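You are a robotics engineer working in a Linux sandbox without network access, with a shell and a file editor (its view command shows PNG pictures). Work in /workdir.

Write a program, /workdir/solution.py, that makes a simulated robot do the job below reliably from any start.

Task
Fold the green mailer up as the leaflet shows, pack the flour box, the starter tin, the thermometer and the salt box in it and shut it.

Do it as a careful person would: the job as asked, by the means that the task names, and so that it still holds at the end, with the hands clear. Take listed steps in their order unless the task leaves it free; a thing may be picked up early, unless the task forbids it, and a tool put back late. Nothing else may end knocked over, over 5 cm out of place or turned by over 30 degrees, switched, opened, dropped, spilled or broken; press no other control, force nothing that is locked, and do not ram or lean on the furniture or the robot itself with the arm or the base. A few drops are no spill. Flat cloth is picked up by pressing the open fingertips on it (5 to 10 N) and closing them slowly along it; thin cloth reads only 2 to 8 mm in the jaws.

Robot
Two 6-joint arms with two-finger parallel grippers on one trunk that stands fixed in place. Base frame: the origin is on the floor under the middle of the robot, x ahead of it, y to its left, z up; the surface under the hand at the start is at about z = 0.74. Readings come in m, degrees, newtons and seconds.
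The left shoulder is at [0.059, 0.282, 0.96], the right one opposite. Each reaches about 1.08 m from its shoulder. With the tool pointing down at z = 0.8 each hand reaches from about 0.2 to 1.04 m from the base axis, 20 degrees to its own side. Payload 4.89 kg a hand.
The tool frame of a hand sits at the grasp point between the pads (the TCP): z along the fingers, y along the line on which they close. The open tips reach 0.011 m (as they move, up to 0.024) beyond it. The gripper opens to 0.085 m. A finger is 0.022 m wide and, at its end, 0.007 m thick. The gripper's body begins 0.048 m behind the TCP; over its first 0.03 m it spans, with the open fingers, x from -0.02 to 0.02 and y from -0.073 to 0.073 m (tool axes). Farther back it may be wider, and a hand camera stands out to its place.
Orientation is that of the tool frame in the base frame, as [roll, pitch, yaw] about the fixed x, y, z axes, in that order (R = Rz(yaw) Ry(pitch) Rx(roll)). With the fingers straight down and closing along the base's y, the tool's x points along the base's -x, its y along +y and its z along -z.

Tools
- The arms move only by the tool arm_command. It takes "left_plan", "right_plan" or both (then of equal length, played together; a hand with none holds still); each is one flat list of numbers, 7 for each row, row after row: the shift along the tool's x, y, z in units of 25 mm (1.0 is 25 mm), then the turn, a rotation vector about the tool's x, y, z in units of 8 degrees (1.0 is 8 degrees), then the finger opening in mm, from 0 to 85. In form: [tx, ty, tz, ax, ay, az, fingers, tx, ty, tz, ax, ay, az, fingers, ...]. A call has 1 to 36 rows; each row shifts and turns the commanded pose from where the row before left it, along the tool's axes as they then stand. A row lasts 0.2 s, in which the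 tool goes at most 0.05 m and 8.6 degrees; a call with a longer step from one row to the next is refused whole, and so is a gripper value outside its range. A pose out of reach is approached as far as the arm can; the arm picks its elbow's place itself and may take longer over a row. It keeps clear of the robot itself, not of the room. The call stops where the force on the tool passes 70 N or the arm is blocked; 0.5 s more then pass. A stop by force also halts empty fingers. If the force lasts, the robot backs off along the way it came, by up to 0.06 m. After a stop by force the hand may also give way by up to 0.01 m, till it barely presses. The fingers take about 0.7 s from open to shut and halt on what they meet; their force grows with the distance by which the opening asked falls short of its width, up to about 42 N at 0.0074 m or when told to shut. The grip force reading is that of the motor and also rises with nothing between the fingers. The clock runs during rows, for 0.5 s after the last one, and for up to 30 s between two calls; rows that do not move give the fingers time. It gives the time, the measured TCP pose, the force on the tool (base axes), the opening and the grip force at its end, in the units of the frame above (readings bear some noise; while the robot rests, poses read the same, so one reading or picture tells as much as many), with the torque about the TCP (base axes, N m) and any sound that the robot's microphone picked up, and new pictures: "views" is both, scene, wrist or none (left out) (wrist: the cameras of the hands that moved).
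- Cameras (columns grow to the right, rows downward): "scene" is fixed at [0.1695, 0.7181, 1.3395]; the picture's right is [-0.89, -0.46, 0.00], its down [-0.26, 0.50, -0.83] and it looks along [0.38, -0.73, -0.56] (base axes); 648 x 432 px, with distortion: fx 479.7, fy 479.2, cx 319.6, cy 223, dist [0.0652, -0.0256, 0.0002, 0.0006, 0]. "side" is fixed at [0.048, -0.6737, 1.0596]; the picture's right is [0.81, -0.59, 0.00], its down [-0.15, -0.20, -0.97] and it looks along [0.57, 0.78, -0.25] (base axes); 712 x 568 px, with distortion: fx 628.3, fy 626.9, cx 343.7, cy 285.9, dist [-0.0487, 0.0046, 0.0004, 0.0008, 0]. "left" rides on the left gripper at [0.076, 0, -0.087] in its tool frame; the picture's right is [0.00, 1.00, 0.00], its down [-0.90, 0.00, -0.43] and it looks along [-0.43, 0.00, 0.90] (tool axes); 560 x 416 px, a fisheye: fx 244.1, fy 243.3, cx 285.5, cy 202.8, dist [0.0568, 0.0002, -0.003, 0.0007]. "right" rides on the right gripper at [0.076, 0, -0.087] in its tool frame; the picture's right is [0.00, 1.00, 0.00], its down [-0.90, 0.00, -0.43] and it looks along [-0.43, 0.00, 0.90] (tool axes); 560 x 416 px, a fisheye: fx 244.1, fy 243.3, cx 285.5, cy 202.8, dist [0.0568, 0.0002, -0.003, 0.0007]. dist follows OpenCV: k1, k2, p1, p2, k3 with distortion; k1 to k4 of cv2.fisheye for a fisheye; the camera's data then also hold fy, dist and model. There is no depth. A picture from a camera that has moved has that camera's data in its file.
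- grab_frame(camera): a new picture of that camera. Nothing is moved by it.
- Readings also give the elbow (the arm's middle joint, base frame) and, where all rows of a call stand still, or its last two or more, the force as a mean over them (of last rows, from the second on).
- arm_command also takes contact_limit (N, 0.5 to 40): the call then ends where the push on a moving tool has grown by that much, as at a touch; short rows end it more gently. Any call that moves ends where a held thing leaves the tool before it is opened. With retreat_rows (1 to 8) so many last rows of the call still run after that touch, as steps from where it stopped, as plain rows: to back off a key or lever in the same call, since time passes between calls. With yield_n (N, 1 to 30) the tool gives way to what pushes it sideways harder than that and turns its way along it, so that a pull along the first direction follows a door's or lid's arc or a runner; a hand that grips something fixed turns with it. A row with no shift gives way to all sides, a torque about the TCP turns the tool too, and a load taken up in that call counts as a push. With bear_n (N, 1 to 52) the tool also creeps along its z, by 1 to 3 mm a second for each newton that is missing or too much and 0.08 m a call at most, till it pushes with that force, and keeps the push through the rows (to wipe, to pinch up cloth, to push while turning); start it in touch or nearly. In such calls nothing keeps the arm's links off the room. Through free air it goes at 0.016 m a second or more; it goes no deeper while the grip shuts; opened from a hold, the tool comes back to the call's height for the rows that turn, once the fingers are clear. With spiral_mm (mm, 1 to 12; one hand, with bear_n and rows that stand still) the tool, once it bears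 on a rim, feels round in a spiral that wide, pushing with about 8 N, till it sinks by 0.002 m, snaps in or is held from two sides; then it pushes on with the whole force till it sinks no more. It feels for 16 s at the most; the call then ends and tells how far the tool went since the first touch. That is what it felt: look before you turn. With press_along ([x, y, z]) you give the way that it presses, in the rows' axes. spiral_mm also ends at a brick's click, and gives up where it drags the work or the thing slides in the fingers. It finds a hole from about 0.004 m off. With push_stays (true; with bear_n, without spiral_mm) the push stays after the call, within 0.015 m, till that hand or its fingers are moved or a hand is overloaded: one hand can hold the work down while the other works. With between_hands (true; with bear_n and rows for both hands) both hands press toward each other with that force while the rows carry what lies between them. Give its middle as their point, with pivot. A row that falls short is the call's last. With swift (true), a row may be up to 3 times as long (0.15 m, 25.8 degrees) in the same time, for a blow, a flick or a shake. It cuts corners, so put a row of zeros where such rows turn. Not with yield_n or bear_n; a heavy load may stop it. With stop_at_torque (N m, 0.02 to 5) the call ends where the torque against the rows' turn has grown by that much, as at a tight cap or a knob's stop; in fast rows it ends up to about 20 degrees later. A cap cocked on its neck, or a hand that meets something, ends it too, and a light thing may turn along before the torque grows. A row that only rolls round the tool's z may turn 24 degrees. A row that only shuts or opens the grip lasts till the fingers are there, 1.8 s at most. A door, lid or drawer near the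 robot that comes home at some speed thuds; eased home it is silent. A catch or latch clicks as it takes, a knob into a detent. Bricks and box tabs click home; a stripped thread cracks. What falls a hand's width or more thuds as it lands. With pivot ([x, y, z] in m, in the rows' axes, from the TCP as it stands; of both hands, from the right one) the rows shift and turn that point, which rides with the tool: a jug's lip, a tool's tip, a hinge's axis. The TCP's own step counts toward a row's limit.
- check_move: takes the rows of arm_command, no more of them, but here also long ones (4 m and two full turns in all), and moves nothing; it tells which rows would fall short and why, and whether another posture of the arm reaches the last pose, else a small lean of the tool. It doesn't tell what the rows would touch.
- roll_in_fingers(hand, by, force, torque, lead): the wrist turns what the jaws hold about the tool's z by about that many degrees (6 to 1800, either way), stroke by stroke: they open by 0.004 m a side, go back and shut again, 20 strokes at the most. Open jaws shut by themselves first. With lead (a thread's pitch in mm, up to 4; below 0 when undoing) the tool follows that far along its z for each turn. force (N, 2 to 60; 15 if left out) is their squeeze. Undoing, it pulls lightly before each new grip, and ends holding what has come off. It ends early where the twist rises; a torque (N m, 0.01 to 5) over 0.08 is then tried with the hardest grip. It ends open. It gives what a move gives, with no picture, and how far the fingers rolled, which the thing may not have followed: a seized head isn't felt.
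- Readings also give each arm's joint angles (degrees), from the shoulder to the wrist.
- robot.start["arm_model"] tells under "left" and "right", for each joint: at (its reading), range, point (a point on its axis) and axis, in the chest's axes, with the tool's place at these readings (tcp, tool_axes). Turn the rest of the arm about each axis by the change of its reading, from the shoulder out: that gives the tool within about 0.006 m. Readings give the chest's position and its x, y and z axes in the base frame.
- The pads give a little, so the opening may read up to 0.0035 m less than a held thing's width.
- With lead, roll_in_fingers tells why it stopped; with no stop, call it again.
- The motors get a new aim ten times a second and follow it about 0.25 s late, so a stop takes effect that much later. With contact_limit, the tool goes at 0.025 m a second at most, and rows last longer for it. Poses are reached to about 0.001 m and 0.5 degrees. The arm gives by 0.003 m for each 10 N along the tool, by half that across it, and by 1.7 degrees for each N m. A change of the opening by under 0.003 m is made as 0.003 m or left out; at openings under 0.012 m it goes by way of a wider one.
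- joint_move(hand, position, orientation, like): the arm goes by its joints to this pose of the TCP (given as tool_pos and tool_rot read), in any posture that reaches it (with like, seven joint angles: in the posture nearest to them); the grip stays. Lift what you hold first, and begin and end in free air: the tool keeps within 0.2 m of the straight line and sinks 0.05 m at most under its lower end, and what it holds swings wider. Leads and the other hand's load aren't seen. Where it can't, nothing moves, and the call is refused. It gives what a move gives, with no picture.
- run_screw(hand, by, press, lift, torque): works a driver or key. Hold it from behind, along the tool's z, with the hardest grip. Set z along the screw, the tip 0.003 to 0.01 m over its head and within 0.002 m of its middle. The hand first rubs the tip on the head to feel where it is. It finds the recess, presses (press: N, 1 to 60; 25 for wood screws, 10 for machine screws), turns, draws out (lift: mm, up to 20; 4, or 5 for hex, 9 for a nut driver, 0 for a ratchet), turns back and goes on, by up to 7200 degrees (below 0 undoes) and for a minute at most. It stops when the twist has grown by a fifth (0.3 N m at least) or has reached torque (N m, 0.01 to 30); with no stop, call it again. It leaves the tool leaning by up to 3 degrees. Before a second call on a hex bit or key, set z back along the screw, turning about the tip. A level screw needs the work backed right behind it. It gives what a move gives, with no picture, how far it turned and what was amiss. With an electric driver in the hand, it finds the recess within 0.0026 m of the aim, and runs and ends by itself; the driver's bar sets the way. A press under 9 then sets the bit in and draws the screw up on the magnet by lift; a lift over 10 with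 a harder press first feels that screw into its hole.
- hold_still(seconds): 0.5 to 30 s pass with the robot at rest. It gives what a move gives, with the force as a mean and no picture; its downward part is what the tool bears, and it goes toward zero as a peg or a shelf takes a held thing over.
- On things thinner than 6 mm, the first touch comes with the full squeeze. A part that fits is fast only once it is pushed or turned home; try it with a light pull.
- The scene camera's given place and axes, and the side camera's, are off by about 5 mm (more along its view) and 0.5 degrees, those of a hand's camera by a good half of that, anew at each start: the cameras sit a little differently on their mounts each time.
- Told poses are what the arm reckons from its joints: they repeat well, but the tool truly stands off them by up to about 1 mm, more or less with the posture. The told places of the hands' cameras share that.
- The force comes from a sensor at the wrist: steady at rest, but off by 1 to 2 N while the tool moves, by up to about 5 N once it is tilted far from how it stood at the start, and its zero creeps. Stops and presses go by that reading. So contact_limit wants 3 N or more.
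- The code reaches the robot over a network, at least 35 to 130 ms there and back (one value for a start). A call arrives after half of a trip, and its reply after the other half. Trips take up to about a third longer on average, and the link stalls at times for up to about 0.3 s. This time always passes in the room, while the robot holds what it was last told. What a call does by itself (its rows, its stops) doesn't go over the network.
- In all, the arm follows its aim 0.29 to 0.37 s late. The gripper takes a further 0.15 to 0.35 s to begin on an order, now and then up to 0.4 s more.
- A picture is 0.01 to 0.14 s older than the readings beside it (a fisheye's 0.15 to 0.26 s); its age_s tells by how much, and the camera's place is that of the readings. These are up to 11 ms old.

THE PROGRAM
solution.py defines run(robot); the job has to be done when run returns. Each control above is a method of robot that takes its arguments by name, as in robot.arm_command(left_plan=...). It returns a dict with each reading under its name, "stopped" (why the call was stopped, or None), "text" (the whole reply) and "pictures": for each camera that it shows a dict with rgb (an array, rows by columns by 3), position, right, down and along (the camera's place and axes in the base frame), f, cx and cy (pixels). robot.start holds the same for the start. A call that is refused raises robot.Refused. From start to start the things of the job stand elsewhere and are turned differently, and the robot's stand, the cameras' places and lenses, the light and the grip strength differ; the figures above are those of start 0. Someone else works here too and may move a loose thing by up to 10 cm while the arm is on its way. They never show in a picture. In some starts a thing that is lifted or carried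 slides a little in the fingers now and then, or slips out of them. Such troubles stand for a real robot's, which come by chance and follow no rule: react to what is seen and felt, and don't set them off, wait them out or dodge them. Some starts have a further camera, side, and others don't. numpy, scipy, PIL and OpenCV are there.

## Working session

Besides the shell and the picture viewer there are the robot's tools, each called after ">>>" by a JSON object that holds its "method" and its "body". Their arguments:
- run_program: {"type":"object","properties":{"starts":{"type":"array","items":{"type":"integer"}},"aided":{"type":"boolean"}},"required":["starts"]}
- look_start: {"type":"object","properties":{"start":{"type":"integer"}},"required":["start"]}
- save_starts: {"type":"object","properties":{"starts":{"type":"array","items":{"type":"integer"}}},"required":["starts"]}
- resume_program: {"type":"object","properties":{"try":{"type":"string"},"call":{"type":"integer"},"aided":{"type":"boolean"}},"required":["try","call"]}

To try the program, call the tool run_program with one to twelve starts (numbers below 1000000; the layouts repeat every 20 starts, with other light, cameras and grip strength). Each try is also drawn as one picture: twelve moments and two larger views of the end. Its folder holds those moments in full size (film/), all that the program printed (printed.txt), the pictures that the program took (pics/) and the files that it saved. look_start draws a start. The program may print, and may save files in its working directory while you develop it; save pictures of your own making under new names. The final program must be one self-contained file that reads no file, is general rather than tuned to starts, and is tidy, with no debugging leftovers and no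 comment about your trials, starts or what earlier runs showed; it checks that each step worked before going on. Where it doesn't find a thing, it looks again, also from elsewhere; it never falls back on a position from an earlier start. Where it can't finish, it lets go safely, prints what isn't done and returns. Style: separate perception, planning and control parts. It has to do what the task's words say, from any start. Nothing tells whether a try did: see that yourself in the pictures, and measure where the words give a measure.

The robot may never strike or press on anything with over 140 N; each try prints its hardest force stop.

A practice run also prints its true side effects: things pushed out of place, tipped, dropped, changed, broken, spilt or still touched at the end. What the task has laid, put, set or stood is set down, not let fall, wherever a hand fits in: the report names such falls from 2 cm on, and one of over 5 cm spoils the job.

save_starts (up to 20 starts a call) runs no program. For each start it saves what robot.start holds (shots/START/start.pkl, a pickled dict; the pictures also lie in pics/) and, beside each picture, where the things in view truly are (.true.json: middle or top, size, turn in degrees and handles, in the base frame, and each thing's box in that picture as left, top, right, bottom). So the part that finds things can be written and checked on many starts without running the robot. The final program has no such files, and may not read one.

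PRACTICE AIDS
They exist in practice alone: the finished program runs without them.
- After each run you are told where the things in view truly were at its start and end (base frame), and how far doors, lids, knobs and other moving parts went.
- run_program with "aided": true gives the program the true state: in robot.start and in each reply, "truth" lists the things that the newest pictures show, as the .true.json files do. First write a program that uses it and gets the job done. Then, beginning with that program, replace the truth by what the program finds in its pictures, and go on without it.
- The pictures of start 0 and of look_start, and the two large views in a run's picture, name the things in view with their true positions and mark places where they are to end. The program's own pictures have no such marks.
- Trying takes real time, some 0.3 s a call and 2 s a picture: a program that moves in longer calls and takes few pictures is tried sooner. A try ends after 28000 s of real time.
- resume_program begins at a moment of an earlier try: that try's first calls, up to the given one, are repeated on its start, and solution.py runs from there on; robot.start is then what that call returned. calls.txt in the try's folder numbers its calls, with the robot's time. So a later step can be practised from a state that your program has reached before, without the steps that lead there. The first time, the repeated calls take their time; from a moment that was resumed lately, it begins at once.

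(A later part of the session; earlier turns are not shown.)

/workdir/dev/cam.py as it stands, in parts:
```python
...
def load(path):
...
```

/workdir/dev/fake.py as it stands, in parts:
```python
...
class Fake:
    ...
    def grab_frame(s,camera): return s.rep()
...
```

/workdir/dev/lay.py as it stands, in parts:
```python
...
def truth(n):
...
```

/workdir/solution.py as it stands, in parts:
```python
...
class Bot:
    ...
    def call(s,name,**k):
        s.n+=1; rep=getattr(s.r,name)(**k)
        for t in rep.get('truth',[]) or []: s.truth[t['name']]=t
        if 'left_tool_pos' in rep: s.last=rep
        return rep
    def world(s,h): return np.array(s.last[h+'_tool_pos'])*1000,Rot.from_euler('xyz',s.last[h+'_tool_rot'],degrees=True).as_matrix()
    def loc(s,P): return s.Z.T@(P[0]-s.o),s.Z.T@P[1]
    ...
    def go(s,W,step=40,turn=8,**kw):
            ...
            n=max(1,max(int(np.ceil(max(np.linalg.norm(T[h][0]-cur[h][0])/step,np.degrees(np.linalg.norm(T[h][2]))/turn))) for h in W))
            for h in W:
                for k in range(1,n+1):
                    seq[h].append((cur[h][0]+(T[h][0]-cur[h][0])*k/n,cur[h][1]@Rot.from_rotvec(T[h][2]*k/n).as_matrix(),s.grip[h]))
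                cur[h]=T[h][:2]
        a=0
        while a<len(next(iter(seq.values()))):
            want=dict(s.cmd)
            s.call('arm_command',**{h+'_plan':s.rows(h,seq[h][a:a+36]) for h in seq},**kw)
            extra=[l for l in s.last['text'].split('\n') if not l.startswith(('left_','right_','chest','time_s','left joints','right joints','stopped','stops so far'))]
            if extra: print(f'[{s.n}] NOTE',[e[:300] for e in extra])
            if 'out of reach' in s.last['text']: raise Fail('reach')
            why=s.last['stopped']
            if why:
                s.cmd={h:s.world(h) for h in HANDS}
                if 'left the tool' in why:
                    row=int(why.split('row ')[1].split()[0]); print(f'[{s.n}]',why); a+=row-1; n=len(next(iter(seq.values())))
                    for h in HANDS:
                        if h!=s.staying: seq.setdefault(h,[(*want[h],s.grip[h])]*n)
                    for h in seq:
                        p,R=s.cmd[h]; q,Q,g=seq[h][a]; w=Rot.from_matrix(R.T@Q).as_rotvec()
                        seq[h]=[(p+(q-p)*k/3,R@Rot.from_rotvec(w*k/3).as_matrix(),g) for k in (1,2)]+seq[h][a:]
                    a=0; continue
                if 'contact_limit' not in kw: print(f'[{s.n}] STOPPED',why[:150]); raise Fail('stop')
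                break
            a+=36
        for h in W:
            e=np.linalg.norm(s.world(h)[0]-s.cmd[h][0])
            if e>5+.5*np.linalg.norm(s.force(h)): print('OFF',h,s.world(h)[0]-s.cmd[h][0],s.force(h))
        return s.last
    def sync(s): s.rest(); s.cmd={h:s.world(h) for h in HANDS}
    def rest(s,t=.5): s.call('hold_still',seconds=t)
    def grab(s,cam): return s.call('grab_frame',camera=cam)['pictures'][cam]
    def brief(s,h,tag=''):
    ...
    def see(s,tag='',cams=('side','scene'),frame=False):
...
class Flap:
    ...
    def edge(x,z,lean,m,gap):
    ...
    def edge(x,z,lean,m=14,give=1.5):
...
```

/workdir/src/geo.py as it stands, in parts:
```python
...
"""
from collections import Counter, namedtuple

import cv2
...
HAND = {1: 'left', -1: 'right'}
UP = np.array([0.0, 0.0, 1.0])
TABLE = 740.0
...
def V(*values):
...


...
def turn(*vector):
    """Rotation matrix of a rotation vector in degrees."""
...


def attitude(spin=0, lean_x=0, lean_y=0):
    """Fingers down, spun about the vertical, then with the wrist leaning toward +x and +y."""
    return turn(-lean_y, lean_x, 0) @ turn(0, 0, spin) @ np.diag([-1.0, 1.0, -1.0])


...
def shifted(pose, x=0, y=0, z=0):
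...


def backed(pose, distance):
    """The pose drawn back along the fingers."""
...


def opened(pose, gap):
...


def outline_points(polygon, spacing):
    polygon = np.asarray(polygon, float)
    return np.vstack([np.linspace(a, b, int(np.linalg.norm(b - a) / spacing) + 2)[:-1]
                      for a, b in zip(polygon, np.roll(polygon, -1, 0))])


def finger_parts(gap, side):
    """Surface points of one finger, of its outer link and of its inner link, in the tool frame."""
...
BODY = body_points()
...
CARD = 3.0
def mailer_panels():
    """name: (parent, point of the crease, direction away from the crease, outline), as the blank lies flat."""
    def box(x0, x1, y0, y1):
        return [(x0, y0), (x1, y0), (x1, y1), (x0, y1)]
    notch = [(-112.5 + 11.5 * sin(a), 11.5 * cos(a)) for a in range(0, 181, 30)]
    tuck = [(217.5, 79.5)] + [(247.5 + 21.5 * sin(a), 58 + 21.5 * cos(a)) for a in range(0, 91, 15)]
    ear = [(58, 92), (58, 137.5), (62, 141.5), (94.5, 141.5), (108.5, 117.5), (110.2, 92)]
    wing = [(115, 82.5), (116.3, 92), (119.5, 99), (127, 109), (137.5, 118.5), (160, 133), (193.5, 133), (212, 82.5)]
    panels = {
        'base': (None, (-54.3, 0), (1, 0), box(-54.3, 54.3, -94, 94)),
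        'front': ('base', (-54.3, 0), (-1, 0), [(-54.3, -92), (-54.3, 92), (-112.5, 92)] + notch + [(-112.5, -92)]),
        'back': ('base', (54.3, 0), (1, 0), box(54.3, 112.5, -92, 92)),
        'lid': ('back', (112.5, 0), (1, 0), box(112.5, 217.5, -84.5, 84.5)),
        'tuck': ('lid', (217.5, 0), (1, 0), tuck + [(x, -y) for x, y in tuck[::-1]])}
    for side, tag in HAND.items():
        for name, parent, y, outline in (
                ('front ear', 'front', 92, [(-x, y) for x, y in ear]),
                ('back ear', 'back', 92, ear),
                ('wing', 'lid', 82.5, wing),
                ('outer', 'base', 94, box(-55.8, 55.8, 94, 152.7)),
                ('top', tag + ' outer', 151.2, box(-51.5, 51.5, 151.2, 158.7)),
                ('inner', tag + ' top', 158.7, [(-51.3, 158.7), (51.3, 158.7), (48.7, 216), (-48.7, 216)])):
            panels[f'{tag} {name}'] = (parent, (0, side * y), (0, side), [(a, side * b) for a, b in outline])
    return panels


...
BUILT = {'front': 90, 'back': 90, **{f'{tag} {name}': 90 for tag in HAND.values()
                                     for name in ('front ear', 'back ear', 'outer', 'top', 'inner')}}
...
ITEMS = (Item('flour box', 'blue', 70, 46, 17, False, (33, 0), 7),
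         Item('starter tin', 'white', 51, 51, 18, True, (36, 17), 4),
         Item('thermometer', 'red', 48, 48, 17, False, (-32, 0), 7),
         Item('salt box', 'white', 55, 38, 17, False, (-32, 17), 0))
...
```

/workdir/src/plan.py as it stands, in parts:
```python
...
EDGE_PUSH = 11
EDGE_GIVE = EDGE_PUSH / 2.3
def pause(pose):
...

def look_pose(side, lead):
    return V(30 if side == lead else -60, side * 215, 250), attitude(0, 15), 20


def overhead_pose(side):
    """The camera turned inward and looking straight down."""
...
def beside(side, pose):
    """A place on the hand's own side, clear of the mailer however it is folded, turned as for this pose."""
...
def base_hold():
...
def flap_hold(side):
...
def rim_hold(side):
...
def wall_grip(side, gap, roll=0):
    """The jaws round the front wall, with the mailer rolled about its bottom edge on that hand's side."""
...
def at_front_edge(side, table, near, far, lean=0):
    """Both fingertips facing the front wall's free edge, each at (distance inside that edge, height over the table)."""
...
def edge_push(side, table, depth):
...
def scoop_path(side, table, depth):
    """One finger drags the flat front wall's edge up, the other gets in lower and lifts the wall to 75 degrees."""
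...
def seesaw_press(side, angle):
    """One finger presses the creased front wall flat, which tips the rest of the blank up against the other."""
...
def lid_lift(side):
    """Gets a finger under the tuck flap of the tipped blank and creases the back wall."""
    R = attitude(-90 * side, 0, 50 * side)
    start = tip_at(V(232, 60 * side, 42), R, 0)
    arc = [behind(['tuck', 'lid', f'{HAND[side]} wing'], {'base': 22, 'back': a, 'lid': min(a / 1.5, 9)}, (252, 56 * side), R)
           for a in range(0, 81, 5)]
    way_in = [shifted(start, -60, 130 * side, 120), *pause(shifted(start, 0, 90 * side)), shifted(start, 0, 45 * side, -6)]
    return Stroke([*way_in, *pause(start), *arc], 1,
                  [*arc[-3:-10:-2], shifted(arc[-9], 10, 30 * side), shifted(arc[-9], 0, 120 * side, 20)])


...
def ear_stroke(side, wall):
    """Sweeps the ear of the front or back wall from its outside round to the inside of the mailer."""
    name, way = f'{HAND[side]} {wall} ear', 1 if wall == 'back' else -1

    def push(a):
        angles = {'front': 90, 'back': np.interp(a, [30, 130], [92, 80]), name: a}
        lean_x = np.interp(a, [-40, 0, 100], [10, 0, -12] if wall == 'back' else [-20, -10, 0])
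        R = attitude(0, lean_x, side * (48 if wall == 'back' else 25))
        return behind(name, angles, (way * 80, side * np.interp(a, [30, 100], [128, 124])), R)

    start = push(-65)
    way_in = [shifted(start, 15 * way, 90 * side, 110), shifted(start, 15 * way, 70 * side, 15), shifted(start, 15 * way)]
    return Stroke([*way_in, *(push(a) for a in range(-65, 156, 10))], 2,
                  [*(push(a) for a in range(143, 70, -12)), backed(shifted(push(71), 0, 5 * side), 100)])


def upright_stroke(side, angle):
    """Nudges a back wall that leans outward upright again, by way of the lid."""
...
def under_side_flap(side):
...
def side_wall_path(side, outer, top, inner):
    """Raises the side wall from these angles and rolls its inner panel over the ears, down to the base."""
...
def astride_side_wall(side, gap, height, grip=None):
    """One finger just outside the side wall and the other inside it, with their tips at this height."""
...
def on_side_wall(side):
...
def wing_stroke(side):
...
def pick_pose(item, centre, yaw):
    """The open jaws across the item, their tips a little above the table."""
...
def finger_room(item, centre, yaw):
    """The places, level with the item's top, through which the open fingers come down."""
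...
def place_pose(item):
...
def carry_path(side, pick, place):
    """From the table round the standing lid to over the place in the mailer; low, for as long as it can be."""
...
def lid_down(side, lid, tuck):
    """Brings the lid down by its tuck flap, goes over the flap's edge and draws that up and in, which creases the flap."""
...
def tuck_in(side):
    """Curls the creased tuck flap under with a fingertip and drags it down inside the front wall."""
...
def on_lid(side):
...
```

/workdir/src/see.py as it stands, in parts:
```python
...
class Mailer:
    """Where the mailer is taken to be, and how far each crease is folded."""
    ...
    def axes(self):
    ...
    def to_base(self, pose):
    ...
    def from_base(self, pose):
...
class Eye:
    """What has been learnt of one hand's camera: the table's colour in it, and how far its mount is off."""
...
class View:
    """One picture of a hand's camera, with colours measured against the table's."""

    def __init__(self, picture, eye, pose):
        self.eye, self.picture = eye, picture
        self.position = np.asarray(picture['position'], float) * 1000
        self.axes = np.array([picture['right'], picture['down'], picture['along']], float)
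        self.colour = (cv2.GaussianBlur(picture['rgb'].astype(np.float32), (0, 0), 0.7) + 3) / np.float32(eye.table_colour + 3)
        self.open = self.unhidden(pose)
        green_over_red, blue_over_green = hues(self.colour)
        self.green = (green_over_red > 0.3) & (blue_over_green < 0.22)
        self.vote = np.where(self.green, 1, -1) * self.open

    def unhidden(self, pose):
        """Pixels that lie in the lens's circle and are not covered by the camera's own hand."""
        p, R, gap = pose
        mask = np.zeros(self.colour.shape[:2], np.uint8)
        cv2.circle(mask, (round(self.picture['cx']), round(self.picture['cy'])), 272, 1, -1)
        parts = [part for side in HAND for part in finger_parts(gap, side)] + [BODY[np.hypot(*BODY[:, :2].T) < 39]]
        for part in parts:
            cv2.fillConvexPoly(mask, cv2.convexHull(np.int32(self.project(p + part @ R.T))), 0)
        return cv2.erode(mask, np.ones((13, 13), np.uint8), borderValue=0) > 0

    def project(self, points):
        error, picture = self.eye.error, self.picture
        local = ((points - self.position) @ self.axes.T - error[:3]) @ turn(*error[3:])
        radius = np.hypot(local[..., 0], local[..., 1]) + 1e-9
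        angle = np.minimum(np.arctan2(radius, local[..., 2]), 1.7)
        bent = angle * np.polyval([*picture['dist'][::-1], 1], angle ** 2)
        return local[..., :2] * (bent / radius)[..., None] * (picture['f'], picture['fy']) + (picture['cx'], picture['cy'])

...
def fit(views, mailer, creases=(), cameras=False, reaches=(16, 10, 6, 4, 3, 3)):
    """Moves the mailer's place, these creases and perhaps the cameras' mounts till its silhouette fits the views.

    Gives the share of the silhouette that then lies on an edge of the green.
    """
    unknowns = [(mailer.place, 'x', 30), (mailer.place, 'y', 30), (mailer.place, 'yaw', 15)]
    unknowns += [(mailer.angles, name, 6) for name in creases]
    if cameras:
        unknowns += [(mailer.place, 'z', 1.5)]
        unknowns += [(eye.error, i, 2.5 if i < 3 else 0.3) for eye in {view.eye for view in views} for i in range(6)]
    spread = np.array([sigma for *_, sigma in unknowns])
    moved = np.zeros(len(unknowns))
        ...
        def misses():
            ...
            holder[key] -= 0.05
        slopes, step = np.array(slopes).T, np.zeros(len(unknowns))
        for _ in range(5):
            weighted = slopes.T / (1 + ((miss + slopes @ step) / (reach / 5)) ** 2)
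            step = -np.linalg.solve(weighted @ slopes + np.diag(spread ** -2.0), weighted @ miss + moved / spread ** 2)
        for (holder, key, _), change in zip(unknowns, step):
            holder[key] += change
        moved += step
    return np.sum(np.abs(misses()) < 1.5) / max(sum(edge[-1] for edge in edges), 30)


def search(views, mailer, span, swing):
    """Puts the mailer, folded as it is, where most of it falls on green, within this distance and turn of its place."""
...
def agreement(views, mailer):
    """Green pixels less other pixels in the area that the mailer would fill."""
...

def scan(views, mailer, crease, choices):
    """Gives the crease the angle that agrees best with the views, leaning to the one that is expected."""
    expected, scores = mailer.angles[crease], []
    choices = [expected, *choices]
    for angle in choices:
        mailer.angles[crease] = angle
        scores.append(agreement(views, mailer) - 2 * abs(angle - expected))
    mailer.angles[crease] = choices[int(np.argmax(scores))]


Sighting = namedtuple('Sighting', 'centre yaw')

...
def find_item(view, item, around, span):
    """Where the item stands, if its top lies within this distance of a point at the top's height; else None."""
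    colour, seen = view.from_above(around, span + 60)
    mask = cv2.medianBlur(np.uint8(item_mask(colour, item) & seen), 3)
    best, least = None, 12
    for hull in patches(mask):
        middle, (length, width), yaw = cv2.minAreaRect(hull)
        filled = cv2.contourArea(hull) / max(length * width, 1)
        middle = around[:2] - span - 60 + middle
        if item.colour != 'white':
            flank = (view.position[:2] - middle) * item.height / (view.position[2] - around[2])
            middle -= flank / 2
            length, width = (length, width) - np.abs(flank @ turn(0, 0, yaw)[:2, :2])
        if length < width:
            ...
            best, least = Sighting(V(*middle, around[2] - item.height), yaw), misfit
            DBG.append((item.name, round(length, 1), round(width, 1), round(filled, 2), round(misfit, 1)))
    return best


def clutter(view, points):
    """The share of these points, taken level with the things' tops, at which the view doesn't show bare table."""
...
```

```bash
cd /workdir && cat > src/control.py <<'E'


# ---------------------------------------------------------------- control

class Failed(Exception):
    """A step did not go as planned."""


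class Hands:
    """Moves the arms through poses in the base frame and reads their sensors."""

    def __init__(self, robot):
        self.robot, self.reply = robot, robot.start
        self.aim = {side: self.pose(side) for side in HAND}
        self.eyes = {side: Eye(robot.start['pictures'][hand]) for side, hand in HAND.items()}
        self.bearing, self.load, self.clicks = None, {}, 0

    def call(self, tool, **arguments):
        try:
            self.reply = getattr(self.robot, tool)(**arguments)
        except self.robot.Refused as refusal:
            raise Failed(f'the robot refused a move: {refusal}')
        self.clicks += sum(line.count('click') for line in self.reply['text'].splitlines() if line.startswith('heard'))

    def pose(self, side):
        position, angles, opening = (self.reply[f'{HAND[side]}_{name}'] for name in ('tool_pos', 'tool_rot', 'opening'))
        return V(*position) * 1000, Rotation.from_euler('xyz', angles, degrees=True).as_matrix(), min(opening * 1000, 85)

    def force(self, side):
        return V(*self.reply[f'{HAND[side]}_contact_force'])

    def grips(self, side, width, tolerance):
        return abs(self.pose(side)[2] - width) < tolerance and self.reply[f'{HAND[side]}_gripper_force'] > 6

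    def rest(self, seconds=0.5):
        self.call('hold_still', seconds=seconds)

    def adopt(self, side):
        """Takes the measured pose for the commanded one."""
        self.aim[side] = *self.pose(side)[:2], self.aim[side][2]

    def settle(self):
        """Lets the free hands come to rest, and takes up any drift between their commanded and measured poses."""
        self.rest()
        for side in HAND:
            if side != self.bearing and max(separation(self.aim[side], self.pose(side)) / (2.2, 1.5)) > 1:
                self.adopt(side)

    def view(self, side, picture=None):
        picture = picture or self.robot.grab_frame(camera=HAND[side])['pictures'][HAND[side]]
        return View(picture, self.eyes[side], self.pose(side), self.pose(-side))

    def rows(self, side, poses):
        rows = []
        for pose in poses:
            p, R, _ = self.aim[side]
            rows += [*((pose[0] - p) @ R / 25), *(rotation_vector(R.T @ pose[1]) / 8), float(np.clip(pose[2], 0, 85))]
            self.aim[side] = pose
        return [float(number) for number in rows]

    def move(self, paths, step=40, **options):
        """Takes each hand through its list of poses, in time with the other; tells whether a touch ended the move."""
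        paths = in_rows(self.aim, paths, step)
        for _ in range(40):
            before = dict(self.aim)
            self.call('arm_command', **{f'{HAND[side]}_plan': self.rows(side, path[:36]) for side, path in paths.items()}, **options)
            stop, short = self.reply['stopped'], 'out of reach' in self.reply['text']
            for side in HAND if stop else paths if short else ():
                self.adopt(side)
            if any(not self.grips(side, item.width, 4) for side, item in self.load.items()):
                raise Failed('the thing left the fingers')
            if short:
                raise Failed('a pose is out of reach')
            if stop and 'left the tool' not in stop:
                if 'contact_limit' in options:
                    return True
                raise Failed(f'the arm was stopped: {stop}')
            paths = {side: path[int(re.search(r'row (\d+)', stop)[1]) - 1 if stop else 36:] for side, path in paths.items()}
            if not all(paths.values()):
                return False
            if stop:
                held = {side: [before[side]] for side in HAND if side not in paths and side != self.bearing}
                paths = in_rows(self.aim, {**held, **paths}, step)
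        raise Failed('the arm keeps being stopped')

    def bear(self, side, force):
        """Presses straight down from where the hand is, and keeps that up until the hand is moved."""
        rows = [0.0] * 6 + [float(self.aim[side][2])]
        self.call('arm_command', **{f'{HAND[side]}_plan': rows * 6}, bear_n=force, push_stays=True,
                  press_along=(-self.aim[side][1][2]).tolist())
        self.adopt(side)
        self.bearing = side
        if self.force(side)[2] < 0.6 * force:
            raise Failed('the hold did not take')


class Job:
    """The steps of the task. The lead hand is the one on whose side the lid lies nearer to the robot."""

    def __init__(self, robot):
        self.hands, self.mailer = Hands(robot), Mailer(560, 0, 0)
        self.lead, self.views, self.packed = 1, [], set()

    # ---- moving about

    def move(self, paths, **options):
        return self.hands.move({side: [self.mailer.to_base(pose) for pose in path] for side, path in paths.items()}, **options)

    def go(self, side, *poses, **options):
        return self.move({side: poses}, **options)

    def aim(self, side):
        return self.mailer.from_base(self.hands.aim[side])

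    def force(self, side):
        return self.hands.force(side) @ self.mailer.axes

    def approach(self, side, *poses):
        self.go(side, beside(side, poses[0]), *poses)

    def lower(self, side, pose, limit=6):
        if self.go(side, pose, contact_limit=limit):
            raise Failed('something is in the way')

    def withdraw(self, side):
        """Draws a hand that is still at work back along its fingers."""
        pose = self.aim(side)
        if self.hands.bearing == side:
            self.go(side, shifted(pose, z=12), step=4)
            self.hands.bearing = None
        elif self.hands.grips(side, CARD, 9) and pose[2] < 1 < self.hands.pose(side)[2]:
            self.go(side, *pause(opened(pose, 36)))
        pose = self.aim(side)
        if pose[0][2] < 130:
            self.go(side, backed(pose, min(130 - pose[0][2], 90) / max(-pose[1][2, 2], 0.7)))

    def park(self):
        for side in sorted(HAND, key=lambda side: (side == self.hands.bearing, self.aim(side)[0][2] < 100)):
            self.withdraw(side)
        paths = {side: [beside(side, self.aim(side)), look_pose(side, self.lead)] for side in HAND}
        self.move({side: path for side, path in paths.items() if max(separation(self.aim(side), path[-1])) > 4}
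                  or {self.lead: [self.aim(self.lead)]})
        self.hands.settle()

    # ---- looking

    def find_mailer(self):
        """Finds the flat blank, and from views of it the errors of the cameras' mounts."""
        views = [self.hands.view(side, self.hands.reply['pictures'][hand]) for side, hand in HAND.items()]
        self.seek(views)
        for _ in range(3):
            self.lead = 1 if self.mailer.place['yaw'] >= 0 else -1
            self.look()
            for view in self.views:
                view.eye.table_colour = table_colour(view, self.mailer)
            views = [self.hands.view(side, view.picture) for side, view in zip(HAND, self.views)]
            for side in HAND:
                self.go(side, overhead_pose(side))
                self.hands.settle()
                views.append(self.hands.view(side))
                self.go(side, look_pose(side, self.lead))
            if min(fit(views, self.mailer, cameras=True)) > 0.4:
                return self.look()
            for eye in self.hands.eyes.values():
                eye.error[:] = 0
        raise Failed('the views of the blank do not agree')

    def seek(self, views):
        """Searches the table for the mailer, in these views and if need be from other places."""
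        for x in (None, 450, 650):
            if x:
                self.hands.move({side: [(V(x, side * 220, TABLE + 320), attitude(0, 15), 85)] for side in HAND})
                self.hands.settle()
                views = [self.hands.view(side) for side in HAND]
            self.mailer.place.update(x=560, y=0, yaw=0)
            search(views, self.mailer, 260, 64)
            if max(fit(views, self.mailer)) > 0.35:
                return
        raise Failed('the mailer is not to be seen')

    def look(self, *doubts):
        """Takes the hands clear and brings the mailer's place and angles up to date.

        Each doubt is a list of the ways in which some creases may stand.
        """
        for _ in range(3):
            self.park()
            self.views = [self.hands.view(side) for side in HAND]
            before = self.mailer.origin
            if locate(self.views, self.mailer, doubts) < 0.3:
                self.seek(self.views)
            elif np.linalg.norm(self.mailer.origin - before) < 25:
                return
        raise Failed('the mailer does not look as it should')

    def check_place(self, side):
        """Makes sure, through this hand's camera, that the mailer is still where it was."""
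        self.hands.rest()
        if displaced(self.hands.view(side), self.mailer):
            raise Failed('the mailer has been moved')

    # ---- holding

    def press(self, side, pose, force):
        self.approach(side, shifted(pose, z=80), shifted(pose, z=30))
        self.lower(side, shifted(pose, z=5))
        self.hands.bear(side, force)
        if abs(self.aim(side)[0][2] - pose[0][2]) > 4:
            raise Failed('the holding hand did not land on the mailer')

    def pinch(self, side):
        pose = wall_grip(side, 44)
        self.approach(side, backed(pose, 130), backed(pose, 45))
        self.lower(side, pose)
        self.go(side, *pause(opened(pose, 0)) * 2)
        if not self.hands.grips(side, CARD, 2):
            raise Failed('the front wall is not in the jaws')
        self.check_place(-side)

    def fold(self, side, stroke, **angles):
        self.approach(side, *stroke.push)
        self.hands.rest(stroke.dwell)
        self.mailer.angles.update(angles)
        self.go(side, *stroke.leave)

    # ---- folding

    def crease_front(self):
        side = -self.lead
        above = at_front_edge(side, 0, (-8, 0), (-8, 0))
        self.approach(side, shifted(above, z=70), shifted(above, z=25))
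        if not self.go(side, shifted(above, z=-6), contact_limit=4):
            raise Failed('the table was not felt')
        table = self.mailer.from_base(self.hands.pose(side))[0][2] - above[0][2] + 0.3 * self.force(side)[2]
        self.go(side, shifted(above, z=8), shifted(above, -20, 20 * side, 70))
        if abs(table) > 2.2:
            raise Failed('the fingers did not land on the table')
        self.press(self.lead, base_hold(), 34)
        self.check_place(side)
        start = at_front_edge(side, table, (-7, 0), (-12, 1.3))
        self.go(side, *pause(shifted(start, z=8)))
        self.go(side, start, step=3)
        self.hands.rest()
        unloaded, depth = self.force(side)[0], EDGE_GIVE
        while True:
            self.go(side, edge_push(side, table, depth), step=2)
            missing = EDGE_PUSH - (unloaded - self.force(side)[0])
            if missing < 0.7:
                break
            depth += max((missing + 0.3) / 2.3, 0.7)
            if depth > 16:
                raise Failed('the edge of the front wall was not felt')
        handover, lift, way_out = scoop_path(side, table, depth)
        self.go(side, *handover, step=1.5)
        self.go(side, *lift)
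        self.mailer.angles['front'] = 34
        self.go(side, *way_out)

    def crease_back(self):
        holder, press = -self.lead, seesaw_press(-self.lead, self.mailer.angles['front'])
        self.approach(holder, shifted(press[0], z=75), shifted(press[0], z=20))
        self.check_place(self.lead)
        self.go(holder, *press)
        self.fold(self.lead, lid_lift(self.lead), front=26, back=38)
        self.go(holder, *press[-2::-1], shifted(press[0], z=75))

    def raise_wall(self, wall, plan):
        self.press(-self.lead, flap_hold(-self.lead), 34)
        self.check_place(self.lead)
        self.fold(self.lead, plan(self.lead, self.mailer.angles[wall]),
                  **{wall: 95}, **{f'{hand} {wall} ear': -38 for hand in HAND.values()})

    def fold_ears(self, side):
        self.pinch(-side)
        for wall in ('back', 'front'):
            name = f'{HAND[side]} {wall} ear'
            if self.mailer.angles[name] < 60:
                self.fold(side, ear_stroke(side, wall), **{name: 80})

    def right_back_wall(self):
        self.pinch(-self.lead)
        self.fold(self.lead, upright_stroke(self.lead, self.mailer.angles['back']), back=91)

    def roll_side_wall(self, side):
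        tag = HAND[side]
        angles = [self.mailer.angles[f'{tag} {name}'] for name in ('outer', 'top', 'inner')]
        path = side_wall_path(side, *angles)
        self.pinch(-side)
        if angles[0] < 25:
            *way_in, under = under_side_flap(side)
            self.approach(side, way_in[0])
            self.move({-side: [wall_grip(-side, 0, roll) for roll in (5, 10, 14)], side: way_in})
            self.go(side, under)
            self.go(-side, *(wall_grip(-side, 0, roll) for roll in (10, 5, 0)))
        else:
            self.approach(side, *pause(backed(path[0], 60)))
        self.hands.clicks = 0
        self.go(side, *path)
        self.go(side, astride_side_wall(side, 42, 58), astride_side_wall(side, 42, 28), step=5)
        self.go(side, *(pose for gap, z in ((34, 23), (26, 20), (18, 18)) for pose in pause(astride_side_wall(side, gap, z))))
        shut = astride_side_wall(side, 10.5, 18, 0)
        self.go(side, *pause(opened(shut, 10.5)), *pause(shut) * 2)
        self.go(side, shifted(shut, z=-18), step=2)
        self.go(side, shifted(shut, z=-10), *pause(opened(shifted(shut, z=-10), 30)))
        self.mailer.angles.update({name: 90 for name in BUILT if name.startswith(tag)})
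        top = on_side_wall(side)
        self.go(side, backed(opened(shut, 30), 60), *pause(shifted(top, z=20)) * 2, shifted(top, z=6))
        self.go(side, shifted(top, z=-11), step=2)
        if self.hands.clicks < 2:
            self.go(side, shifted(top, z=-15), step=2)
        self.go(side, shifted(top, z=6), step=4)

    def fold_wing(self, side):
        self.pinch(-side)
        self.fold(side, wing_stroke(side), **{f'{HAND[side]} wing': 100})

    def shut_lid(self):
        side = self.lead
        down, crease = lid_down(side, self.mailer.angles['lid'], self.mailer.angles['tuck'])
        self.press(-side, rim_hold(-side), 32)
        self.check_place(side)
        self.approach(side, *down)
        self.go(side, *crease, step=7)
        self.go(side, *tuck_in(side), step=6)
        self.go(side, shifted(on_lid(side), z=55), shifted(on_lid(side), z=20))
        self.go(side, shifted(on_lid(side), z=-4), step=6)
        self.hands.rest(10)
        self.mailer.angles.update(lid=91, tuck=89)
        self.go(side, shifted(on_lid(side), z=8), step=6)

    # ---- packing

    def sight(self, view, item, around, span):
        """The item's place and turn in the mailer's frame, sought round a point in that frame; or None."""
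        found = find_item(view, item, self.mailer.origin + self.mailer.axes @ around + UP * item.height, span)
        return found and Sighting((found.centre - self.mailer.origin) @ self.mailer.axes, found.yaw - self.mailer.place['yaw'])

    def survey(self, side, item):
        """Looks for the item on this hand's side of the table, from one place after another."""
        around = (V(600, side * 310, TABLE) - self.mailer.origin) @ self.mailer.axes
        view = self.views[list(HAND).index(side)]
        for x, y in ((None, None), (480, 330), (620, 330), (480, 450), (620, 450)):
            if x:
                self.hands.move({side: [(V(x, side * y, TABLE + 260), attitude(0, 20), 85)]})
                self.hands.rest()
                view = self.hands.view(side)
            found = self.sight(view, item, around, 330)
            if found and max(np.abs(found.centre[:2]) - (60, 100)) > 0:
                return found, view
        raise Failed(f'the {item.name} is not to be seen')

    def grasp_yaw(self, view, item, found):
        """Of the ways to take the item, the one with most room for the fingers and least turning of the hand."""
        period = 30 if item.round else 90 if item.length == item.width else 180
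        choices = np.arange((0 if item.round else found.yaw) % period - 180, 180, period)

        def cost(yaw):
            room = self.mailer.origin + finger_room(item, found.centre, yaw) @ self.mailer.axes.T
            return clutter(view, room) + abs(yaw + self.mailer.place['yaw'] / 2) / 1500

        return min(choices[np.abs(choices + self.mailer.place['yaw'] / 2) <= 95], key=cost)

    def pick(self, side, item):
        found, view = self.survey(side, item)
        pose = pick_pose(item, found.centre, self.grasp_yaw(view, item, found))
        for height in (110, 55):
            self.go(side, shifted(pose, z=height))
            self.hands.rest()
            view, before = self.hands.view(side), found.centre
            found = self.sight(view, item, before, 25)
            if not found or height < 100 and np.linalg.norm(found.centre - before) > 8:
                raise Failed(f'the {item.name} has been moved')
            if height > 100:
                yaw = self.grasp_yaw(view, item, found)
            pose = pick_pose(item, found.centre, yaw)
        self.go(side, shifted(pose, z=30))
        self.lower(side, pose)
        self.go(side, *pause(opened(pose, item.width - 5)) * 2)
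        if not self.hands.grips(side, item.width, 4):
            self.go(side, *pause(pose))
            raise Failed(f'the {item.name} is not in the jaws')
        return pose

    def pack(self, item):
        side, place = int(np.sign(item.place[0])), place_pose(item)
        pose = self.pick(side, item)
        self.hands.load[side] = item
        try:
            self.go(side, *carry_path(side, pose, place))
            self.check_place(-side)
            self.go(side, shifted(place, z=75 - item.place[1]), shifted(place, z=30))
            self.go(side, shifted(place, z=-5), contact_limit=3)
        finally:
            del self.hands.load[side]
        self.go(side, *pause(opened(self.aim(side), item.width + 5)) * 2)
        self.go(side, shifted(self.aim(side), z=90))
        self.packed.add(item)

    # ---- the order of things

    def achieve(self, goal, done, action, *doubts):
        """Repeats an action, each time followed by a look, until its goal is reached."""
        trouble = None
        for _ in range(4):
            if done():
                return
            try:
                trouble = action()
            except Failed as failure:
                trouble = failure
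            self.look(*doubts)
        if not done():
            raise Failed(f'could not {goal}' + (f' ({trouble})' if trouble else ''))

    def bend(self, creases, least, action, *doubts):
        self.achieve(f'fold the {" and the ".join(creases)}', lambda: all(self.mailer.angles[name] >= least for name in creases),
                     action, *doubts)

    def build(self):
        def stands(name, low=0, high=110):
            return [{name: angle} for angle in range(low, high, 5)]

        self.bend(['front'], 20, self.crease_front, stands('front'))
        self.bend(['back'], 22, self.crease_back, stands('back'), stands('front'))
        self.bend(['back'], 84, lambda: self.raise_wall('back', back_stroke), stands('back'))
        self.bend(['front'], 80, lambda: self.raise_wall('front', front_stroke), stands('front'))
        for side in (self.lead, -self.lead):
            ears = [f'{HAND[side]} {wall} ear' for wall in ('back', 'front')]
            self.bend(ears, 60, lambda: self.fold_ears(side), stands('back', 70), *([{ear: -38}, {ear: 80}] for ear in ears))
        self.bend(['back'], 86, self.right_back_wall, stands('back', 70))
        for side in (self.lead, -self.lead):
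            outer, top, inner = (f'{HAND[side]} {name}' for name in ('outer', 'top', 'inner'))
            curls = [{outer: a, top: b, inner: c} for a in range(0, 71, 10) for b, c in ((0, 0), (40, 10), (40, 60))]
            self.bend([outer], 85, lambda: self.roll_side_wall(side), curls)

    def fill(self):
        for item in ITEMS:
            self.achieve(f'pack the {item.name}', lambda: item in self.packed, lambda: self.pack(item))

    def close(self):
        for side in (self.lead, -self.lead):
            wing = f'{HAND[side]} wing'
            self.bend([wing], 80, lambda: self.fold_wing(side), [{wing: angle} for angle in range(0, 71, 10)])
        ajar = [{'lid': lid, 'tuck': tuck} for lid in range(0, 81, 8) for tuck in (0, 25, 55, 80)]
        self.bend(['lid'], 84, self.shut_lid, ajar)


def run(robot):
    job = Job(robot)
    stages = {'find the mailer': job.find_mailer, 'fold it up': job.build, 'pack it': job.fill, 'shut it': job.close}
    for index, stage in enumerate(stages.values()):
        try:
            stage()
        except Failed as failure:
            print(f'Stopped: {failure}. Not done: {", ".join(list(stages)[index:])}.')
            with suppress(Failed):
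                job.park()
            return
    print('The mailer is folded, packed and shut.')
E
python3 - <<'E'
s=open('/workdir/src/geo.py').read()
s=s.replace("from collections import Counter, namedtuple\n","import copy\nimport re\nfrom collections import namedtuple\nfrom contextlib import suppress\n")
s=s.replace('''def attitude(spin=0''','''def rotation_vector(R):
    return Rotation.from_matrix(R).as_rotvec(degrees=True)


def attitude(spin=0''')
s=s.replace('''def outline_points(''','''def separation(a, b):
    """The distance and the angle between two poses."""
    return V(np.linalg.norm(b[0] - a[0]), np.linalg.norm(rotation_vector(a[1].T @ b[1])))


def outline_points(''')
open('/workdir/src/geo.py','w').write(s)

s=open('/workdir/src/plan.py').read()
s=s.replace('''def look_pose(''','''def in_rows(starts, paths, step):
    """Cuts the hands' paths into equally many rows, none longer than `step` or 8 degrees."""
    rows, now = {side: [] for side in paths}, dict(starts)
    for i in range(max(map(len, paths.values()))):
        goals = {side: path[min(i, len(path) - 1)] for side, path in paths.items()}
        count = int(max(max(separation(now[side], goal) / (step, 8)) for side, goal in goals.items()) + 0.999) or 1
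        for side, (q, Q, gap) in goals.items():
            p, R, _ = now[side]
            rows[side] += [(p + (q - p) * share, R @ turn(*(rotation_vector(R.T @ Q) * share)), gap)
                           for share in np.arange(1, count + 1) / count]
        now.update(goals)
    return rows


def look_pose(''')
open('/workdir/src/plan.py','w').write(s)

s=open('/workdir/src/see.py').read()
s=s.replace("def __init__(self, picture, eye, pose):","def __init__(self, picture, eye, pose, other_hand):")
s=s.replace("self.open = self.unhidden(pose)","self.open = self.unhidden(pose, other_hand)")
a=s.index("    def unhidden"); b=s.index("    def project")
s=s[:a]+'''    def unhidden(self, own_hand, other_hand):
        """Pixels that lie in the lens's circle and are covered by neither hand."""
        mask = np.zeros(self.colour.shape[:2], np.uint8)
        cv2.circle(mask, (round(self.picture['cx']), round(self.picture['cy'])), 272, 1, -1)
        for (p, R, gap), body in ((own_hand, BODY[np.hypot(*BODY[:, :2].T) < 39]), (other_hand, BODY)):
            for part in [body] + [part for side in HAND for part in finger_parts(gap, side)]:
                cv2.fillConvexPoly(mask, cv2.convexHull(np.int32(self.project(p + part @ R.T))), 0)
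        return cv2.erode(mask, np.ones((13, 13), np.uint8), borderValue=0) > 0

'''+s[b:]
s=s.replace("    Gives the share of the silhouette that then lies on an edge of the green.","    Gives, for each view, the share of the silhouette that then lies on an edge of the green.")
s=s.replace("    return np.sum(np.abs(misses()) < 1.5) / max(sum(edge[-1] for edge in edges), 30)",
"""    close = np.split(np.abs(misses()) < 1.5, np.cumsum([len(edge[0]) for edge in edges]))
    return [hits.sum() / max(edge[-1], 20) for hits, edge in zip(close, edges)]""")
a=s.index("def scan("); b=s.index("Sighting =")
s=s[:a]+'''def choose(views, mailer, choices):
    """Folds some creases in that one of these ways which agrees best with the views; in doubt, they stay as they are."""
    choices, scores = [{name: mailer.angles[name] for name in choices[0]}, *choices], []
    for angles in choices:
        mailer.angles.update(angles)
        scores.append(agreement(views, mailer) - 60 * (angles != choices[0]))
    mailer.angles.update(choices[int(np.argmax(scores))])


def locate(views, mailer, doubts):
    """Brings the mailer's place and angles into line with the views, and tells how well they then fit."""
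    def refined(trial):
        fit(views, trial, reaches=(16, 10, 6))
        for choices in doubts:
            choose(views, trial, choices)
        loose = [name for name in ('front', 'back', 'lid', 'tuck', 'left wing', 'right wing') if trial.angles[name] > 10]
        return np.mean(fit(views, trial, loose)), trial

    def after_search():
        trial = copy.deepcopy(mailer)
        search(views, trial, 130, 36)
        return refined(trial)

    support, best = refined(copy.deepcopy(mailer))
    if support < 0.6:
        support, best = max((support, best), after_search(), key=lambda result: result[0])
    mailer.place, mailer.angles = best.place, best.angles
    return support


def displaced(view, mailer):
    """Whether the view shows the mailer clearly elsewhere than it is taken to be."""
    trial = copy.deepcopy(mailer)
    if fit([view], trial)[0] < 0.4:
        search([view], trial, 130, 36)
        fit([view], trial)
    shift = np.linalg.norm(trial.origin - mailer.origin) + 1.5 * abs(trial.place['yaw'] - mailer.place['yaw'])
    return shift > 7 and agreement([view], trial) > 1.03 * agreement([view], mailer)


def table_colour(view, mailer):
    """The usual colour in the picture at some distance round the flat blank."""
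    cover = view.cover(mailer)
    ring = cv2.dilate(cover, np.ones((51, 51), np.uint8)) > cv2.dilate(cover, np.ones((21, 21), np.uint8))
    return np.median(view.picture['rgb'][ring & view.open], 0)


'''+s[b:]
s=s.replace("best, least = None, 12","best, least = None, 15")
s=s.replace("            DBG.append((item.name, round(length, 1), round(width, 1), round(filled, 2), round(misfit, 1)))\n","")
open('/workdir/src/see.py','w').write(s)
E
cat > mk <<'E'
#!/bin/bash
# ./mk : final program;  ./mk dev [extra.py] : with the logging shim
cd /workdir
cat src/geo.py src/see.py src/plan.py src/control.py > solution.py
if [ "$1" = dev ]; then cat dev/shim.py ${2:-/dev/null} >> solution.py; fi
python3 -m py_compile solution.py && rm -rf __pycache__
E
./mk; wc solution.py; python3 -c "
import sys; sys.path.insert(0,'dev'); import lay,json
for n in (0,7):
    T=lay.truth(n)
    for k,t in T.items():
        if 'mailer' not in k: print(n,k,t.get('centre'),t.get('size'),t.get('yaw'),t.get('tilt'))
print(lay.truth(0)['green mailer front wall'] if 'green mailer front wall' in lay.truth(0) else '')
"
```

```text
 1219  7134 57523 solution.py
0 flour box [0.522, 0.224, 0.748] [0.07, 0.046, 0.017] 48.0 0
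0 starter tin [0.542, 0.39, 0.749] [0.051, 0.051, 0.018] -5.0 0
0 thermometer [0.464, -0.306, 0.748] [0.048, 0.048, 0.017] 125.0 0
0 salt box [0.575, -0.299, 0.748] [0.055, 0.038, 0.017] -159.0 0
0 letter o block [0.572, -0.465, 0.753] [0.017, 0.026, 0.027] -170.0 0
7 flour box [0.751, 0.212, 0.748] [0.07, 0.046, 0.017] 155.0 0
7 starter tin [0.578, 0.237, 0.749] [0.051, 0.051, 0.018] -50.0 0
7 thermometer [0.679, -0.295, 0.748] [0.048, 0.048, 0.017] 82.0 0
7 salt box [0.708, -0.402, 0.748] [0.055, 0.038, 0.017] -162.0 0
7 letter s block [0.537, -0.47, 0.753] [0.017, 0.026, 0.027] -82.0 0
7 letter h block [0.602, -0.475, 0.753] [0.017, 0.026, 0.027] -87.0 0
7 letter o block [0.672, -0.465, 0.753] [0.017, 0.026, 0.027] -170.0 0
7 letter u block [0.532, -0.535, 0.753] [0.017, 0.026, 0.027] -100.0 0
7 letter r block [0.587, -0.59, 0.753] [0.017, 0.026, 0.027] 84.0 0
```

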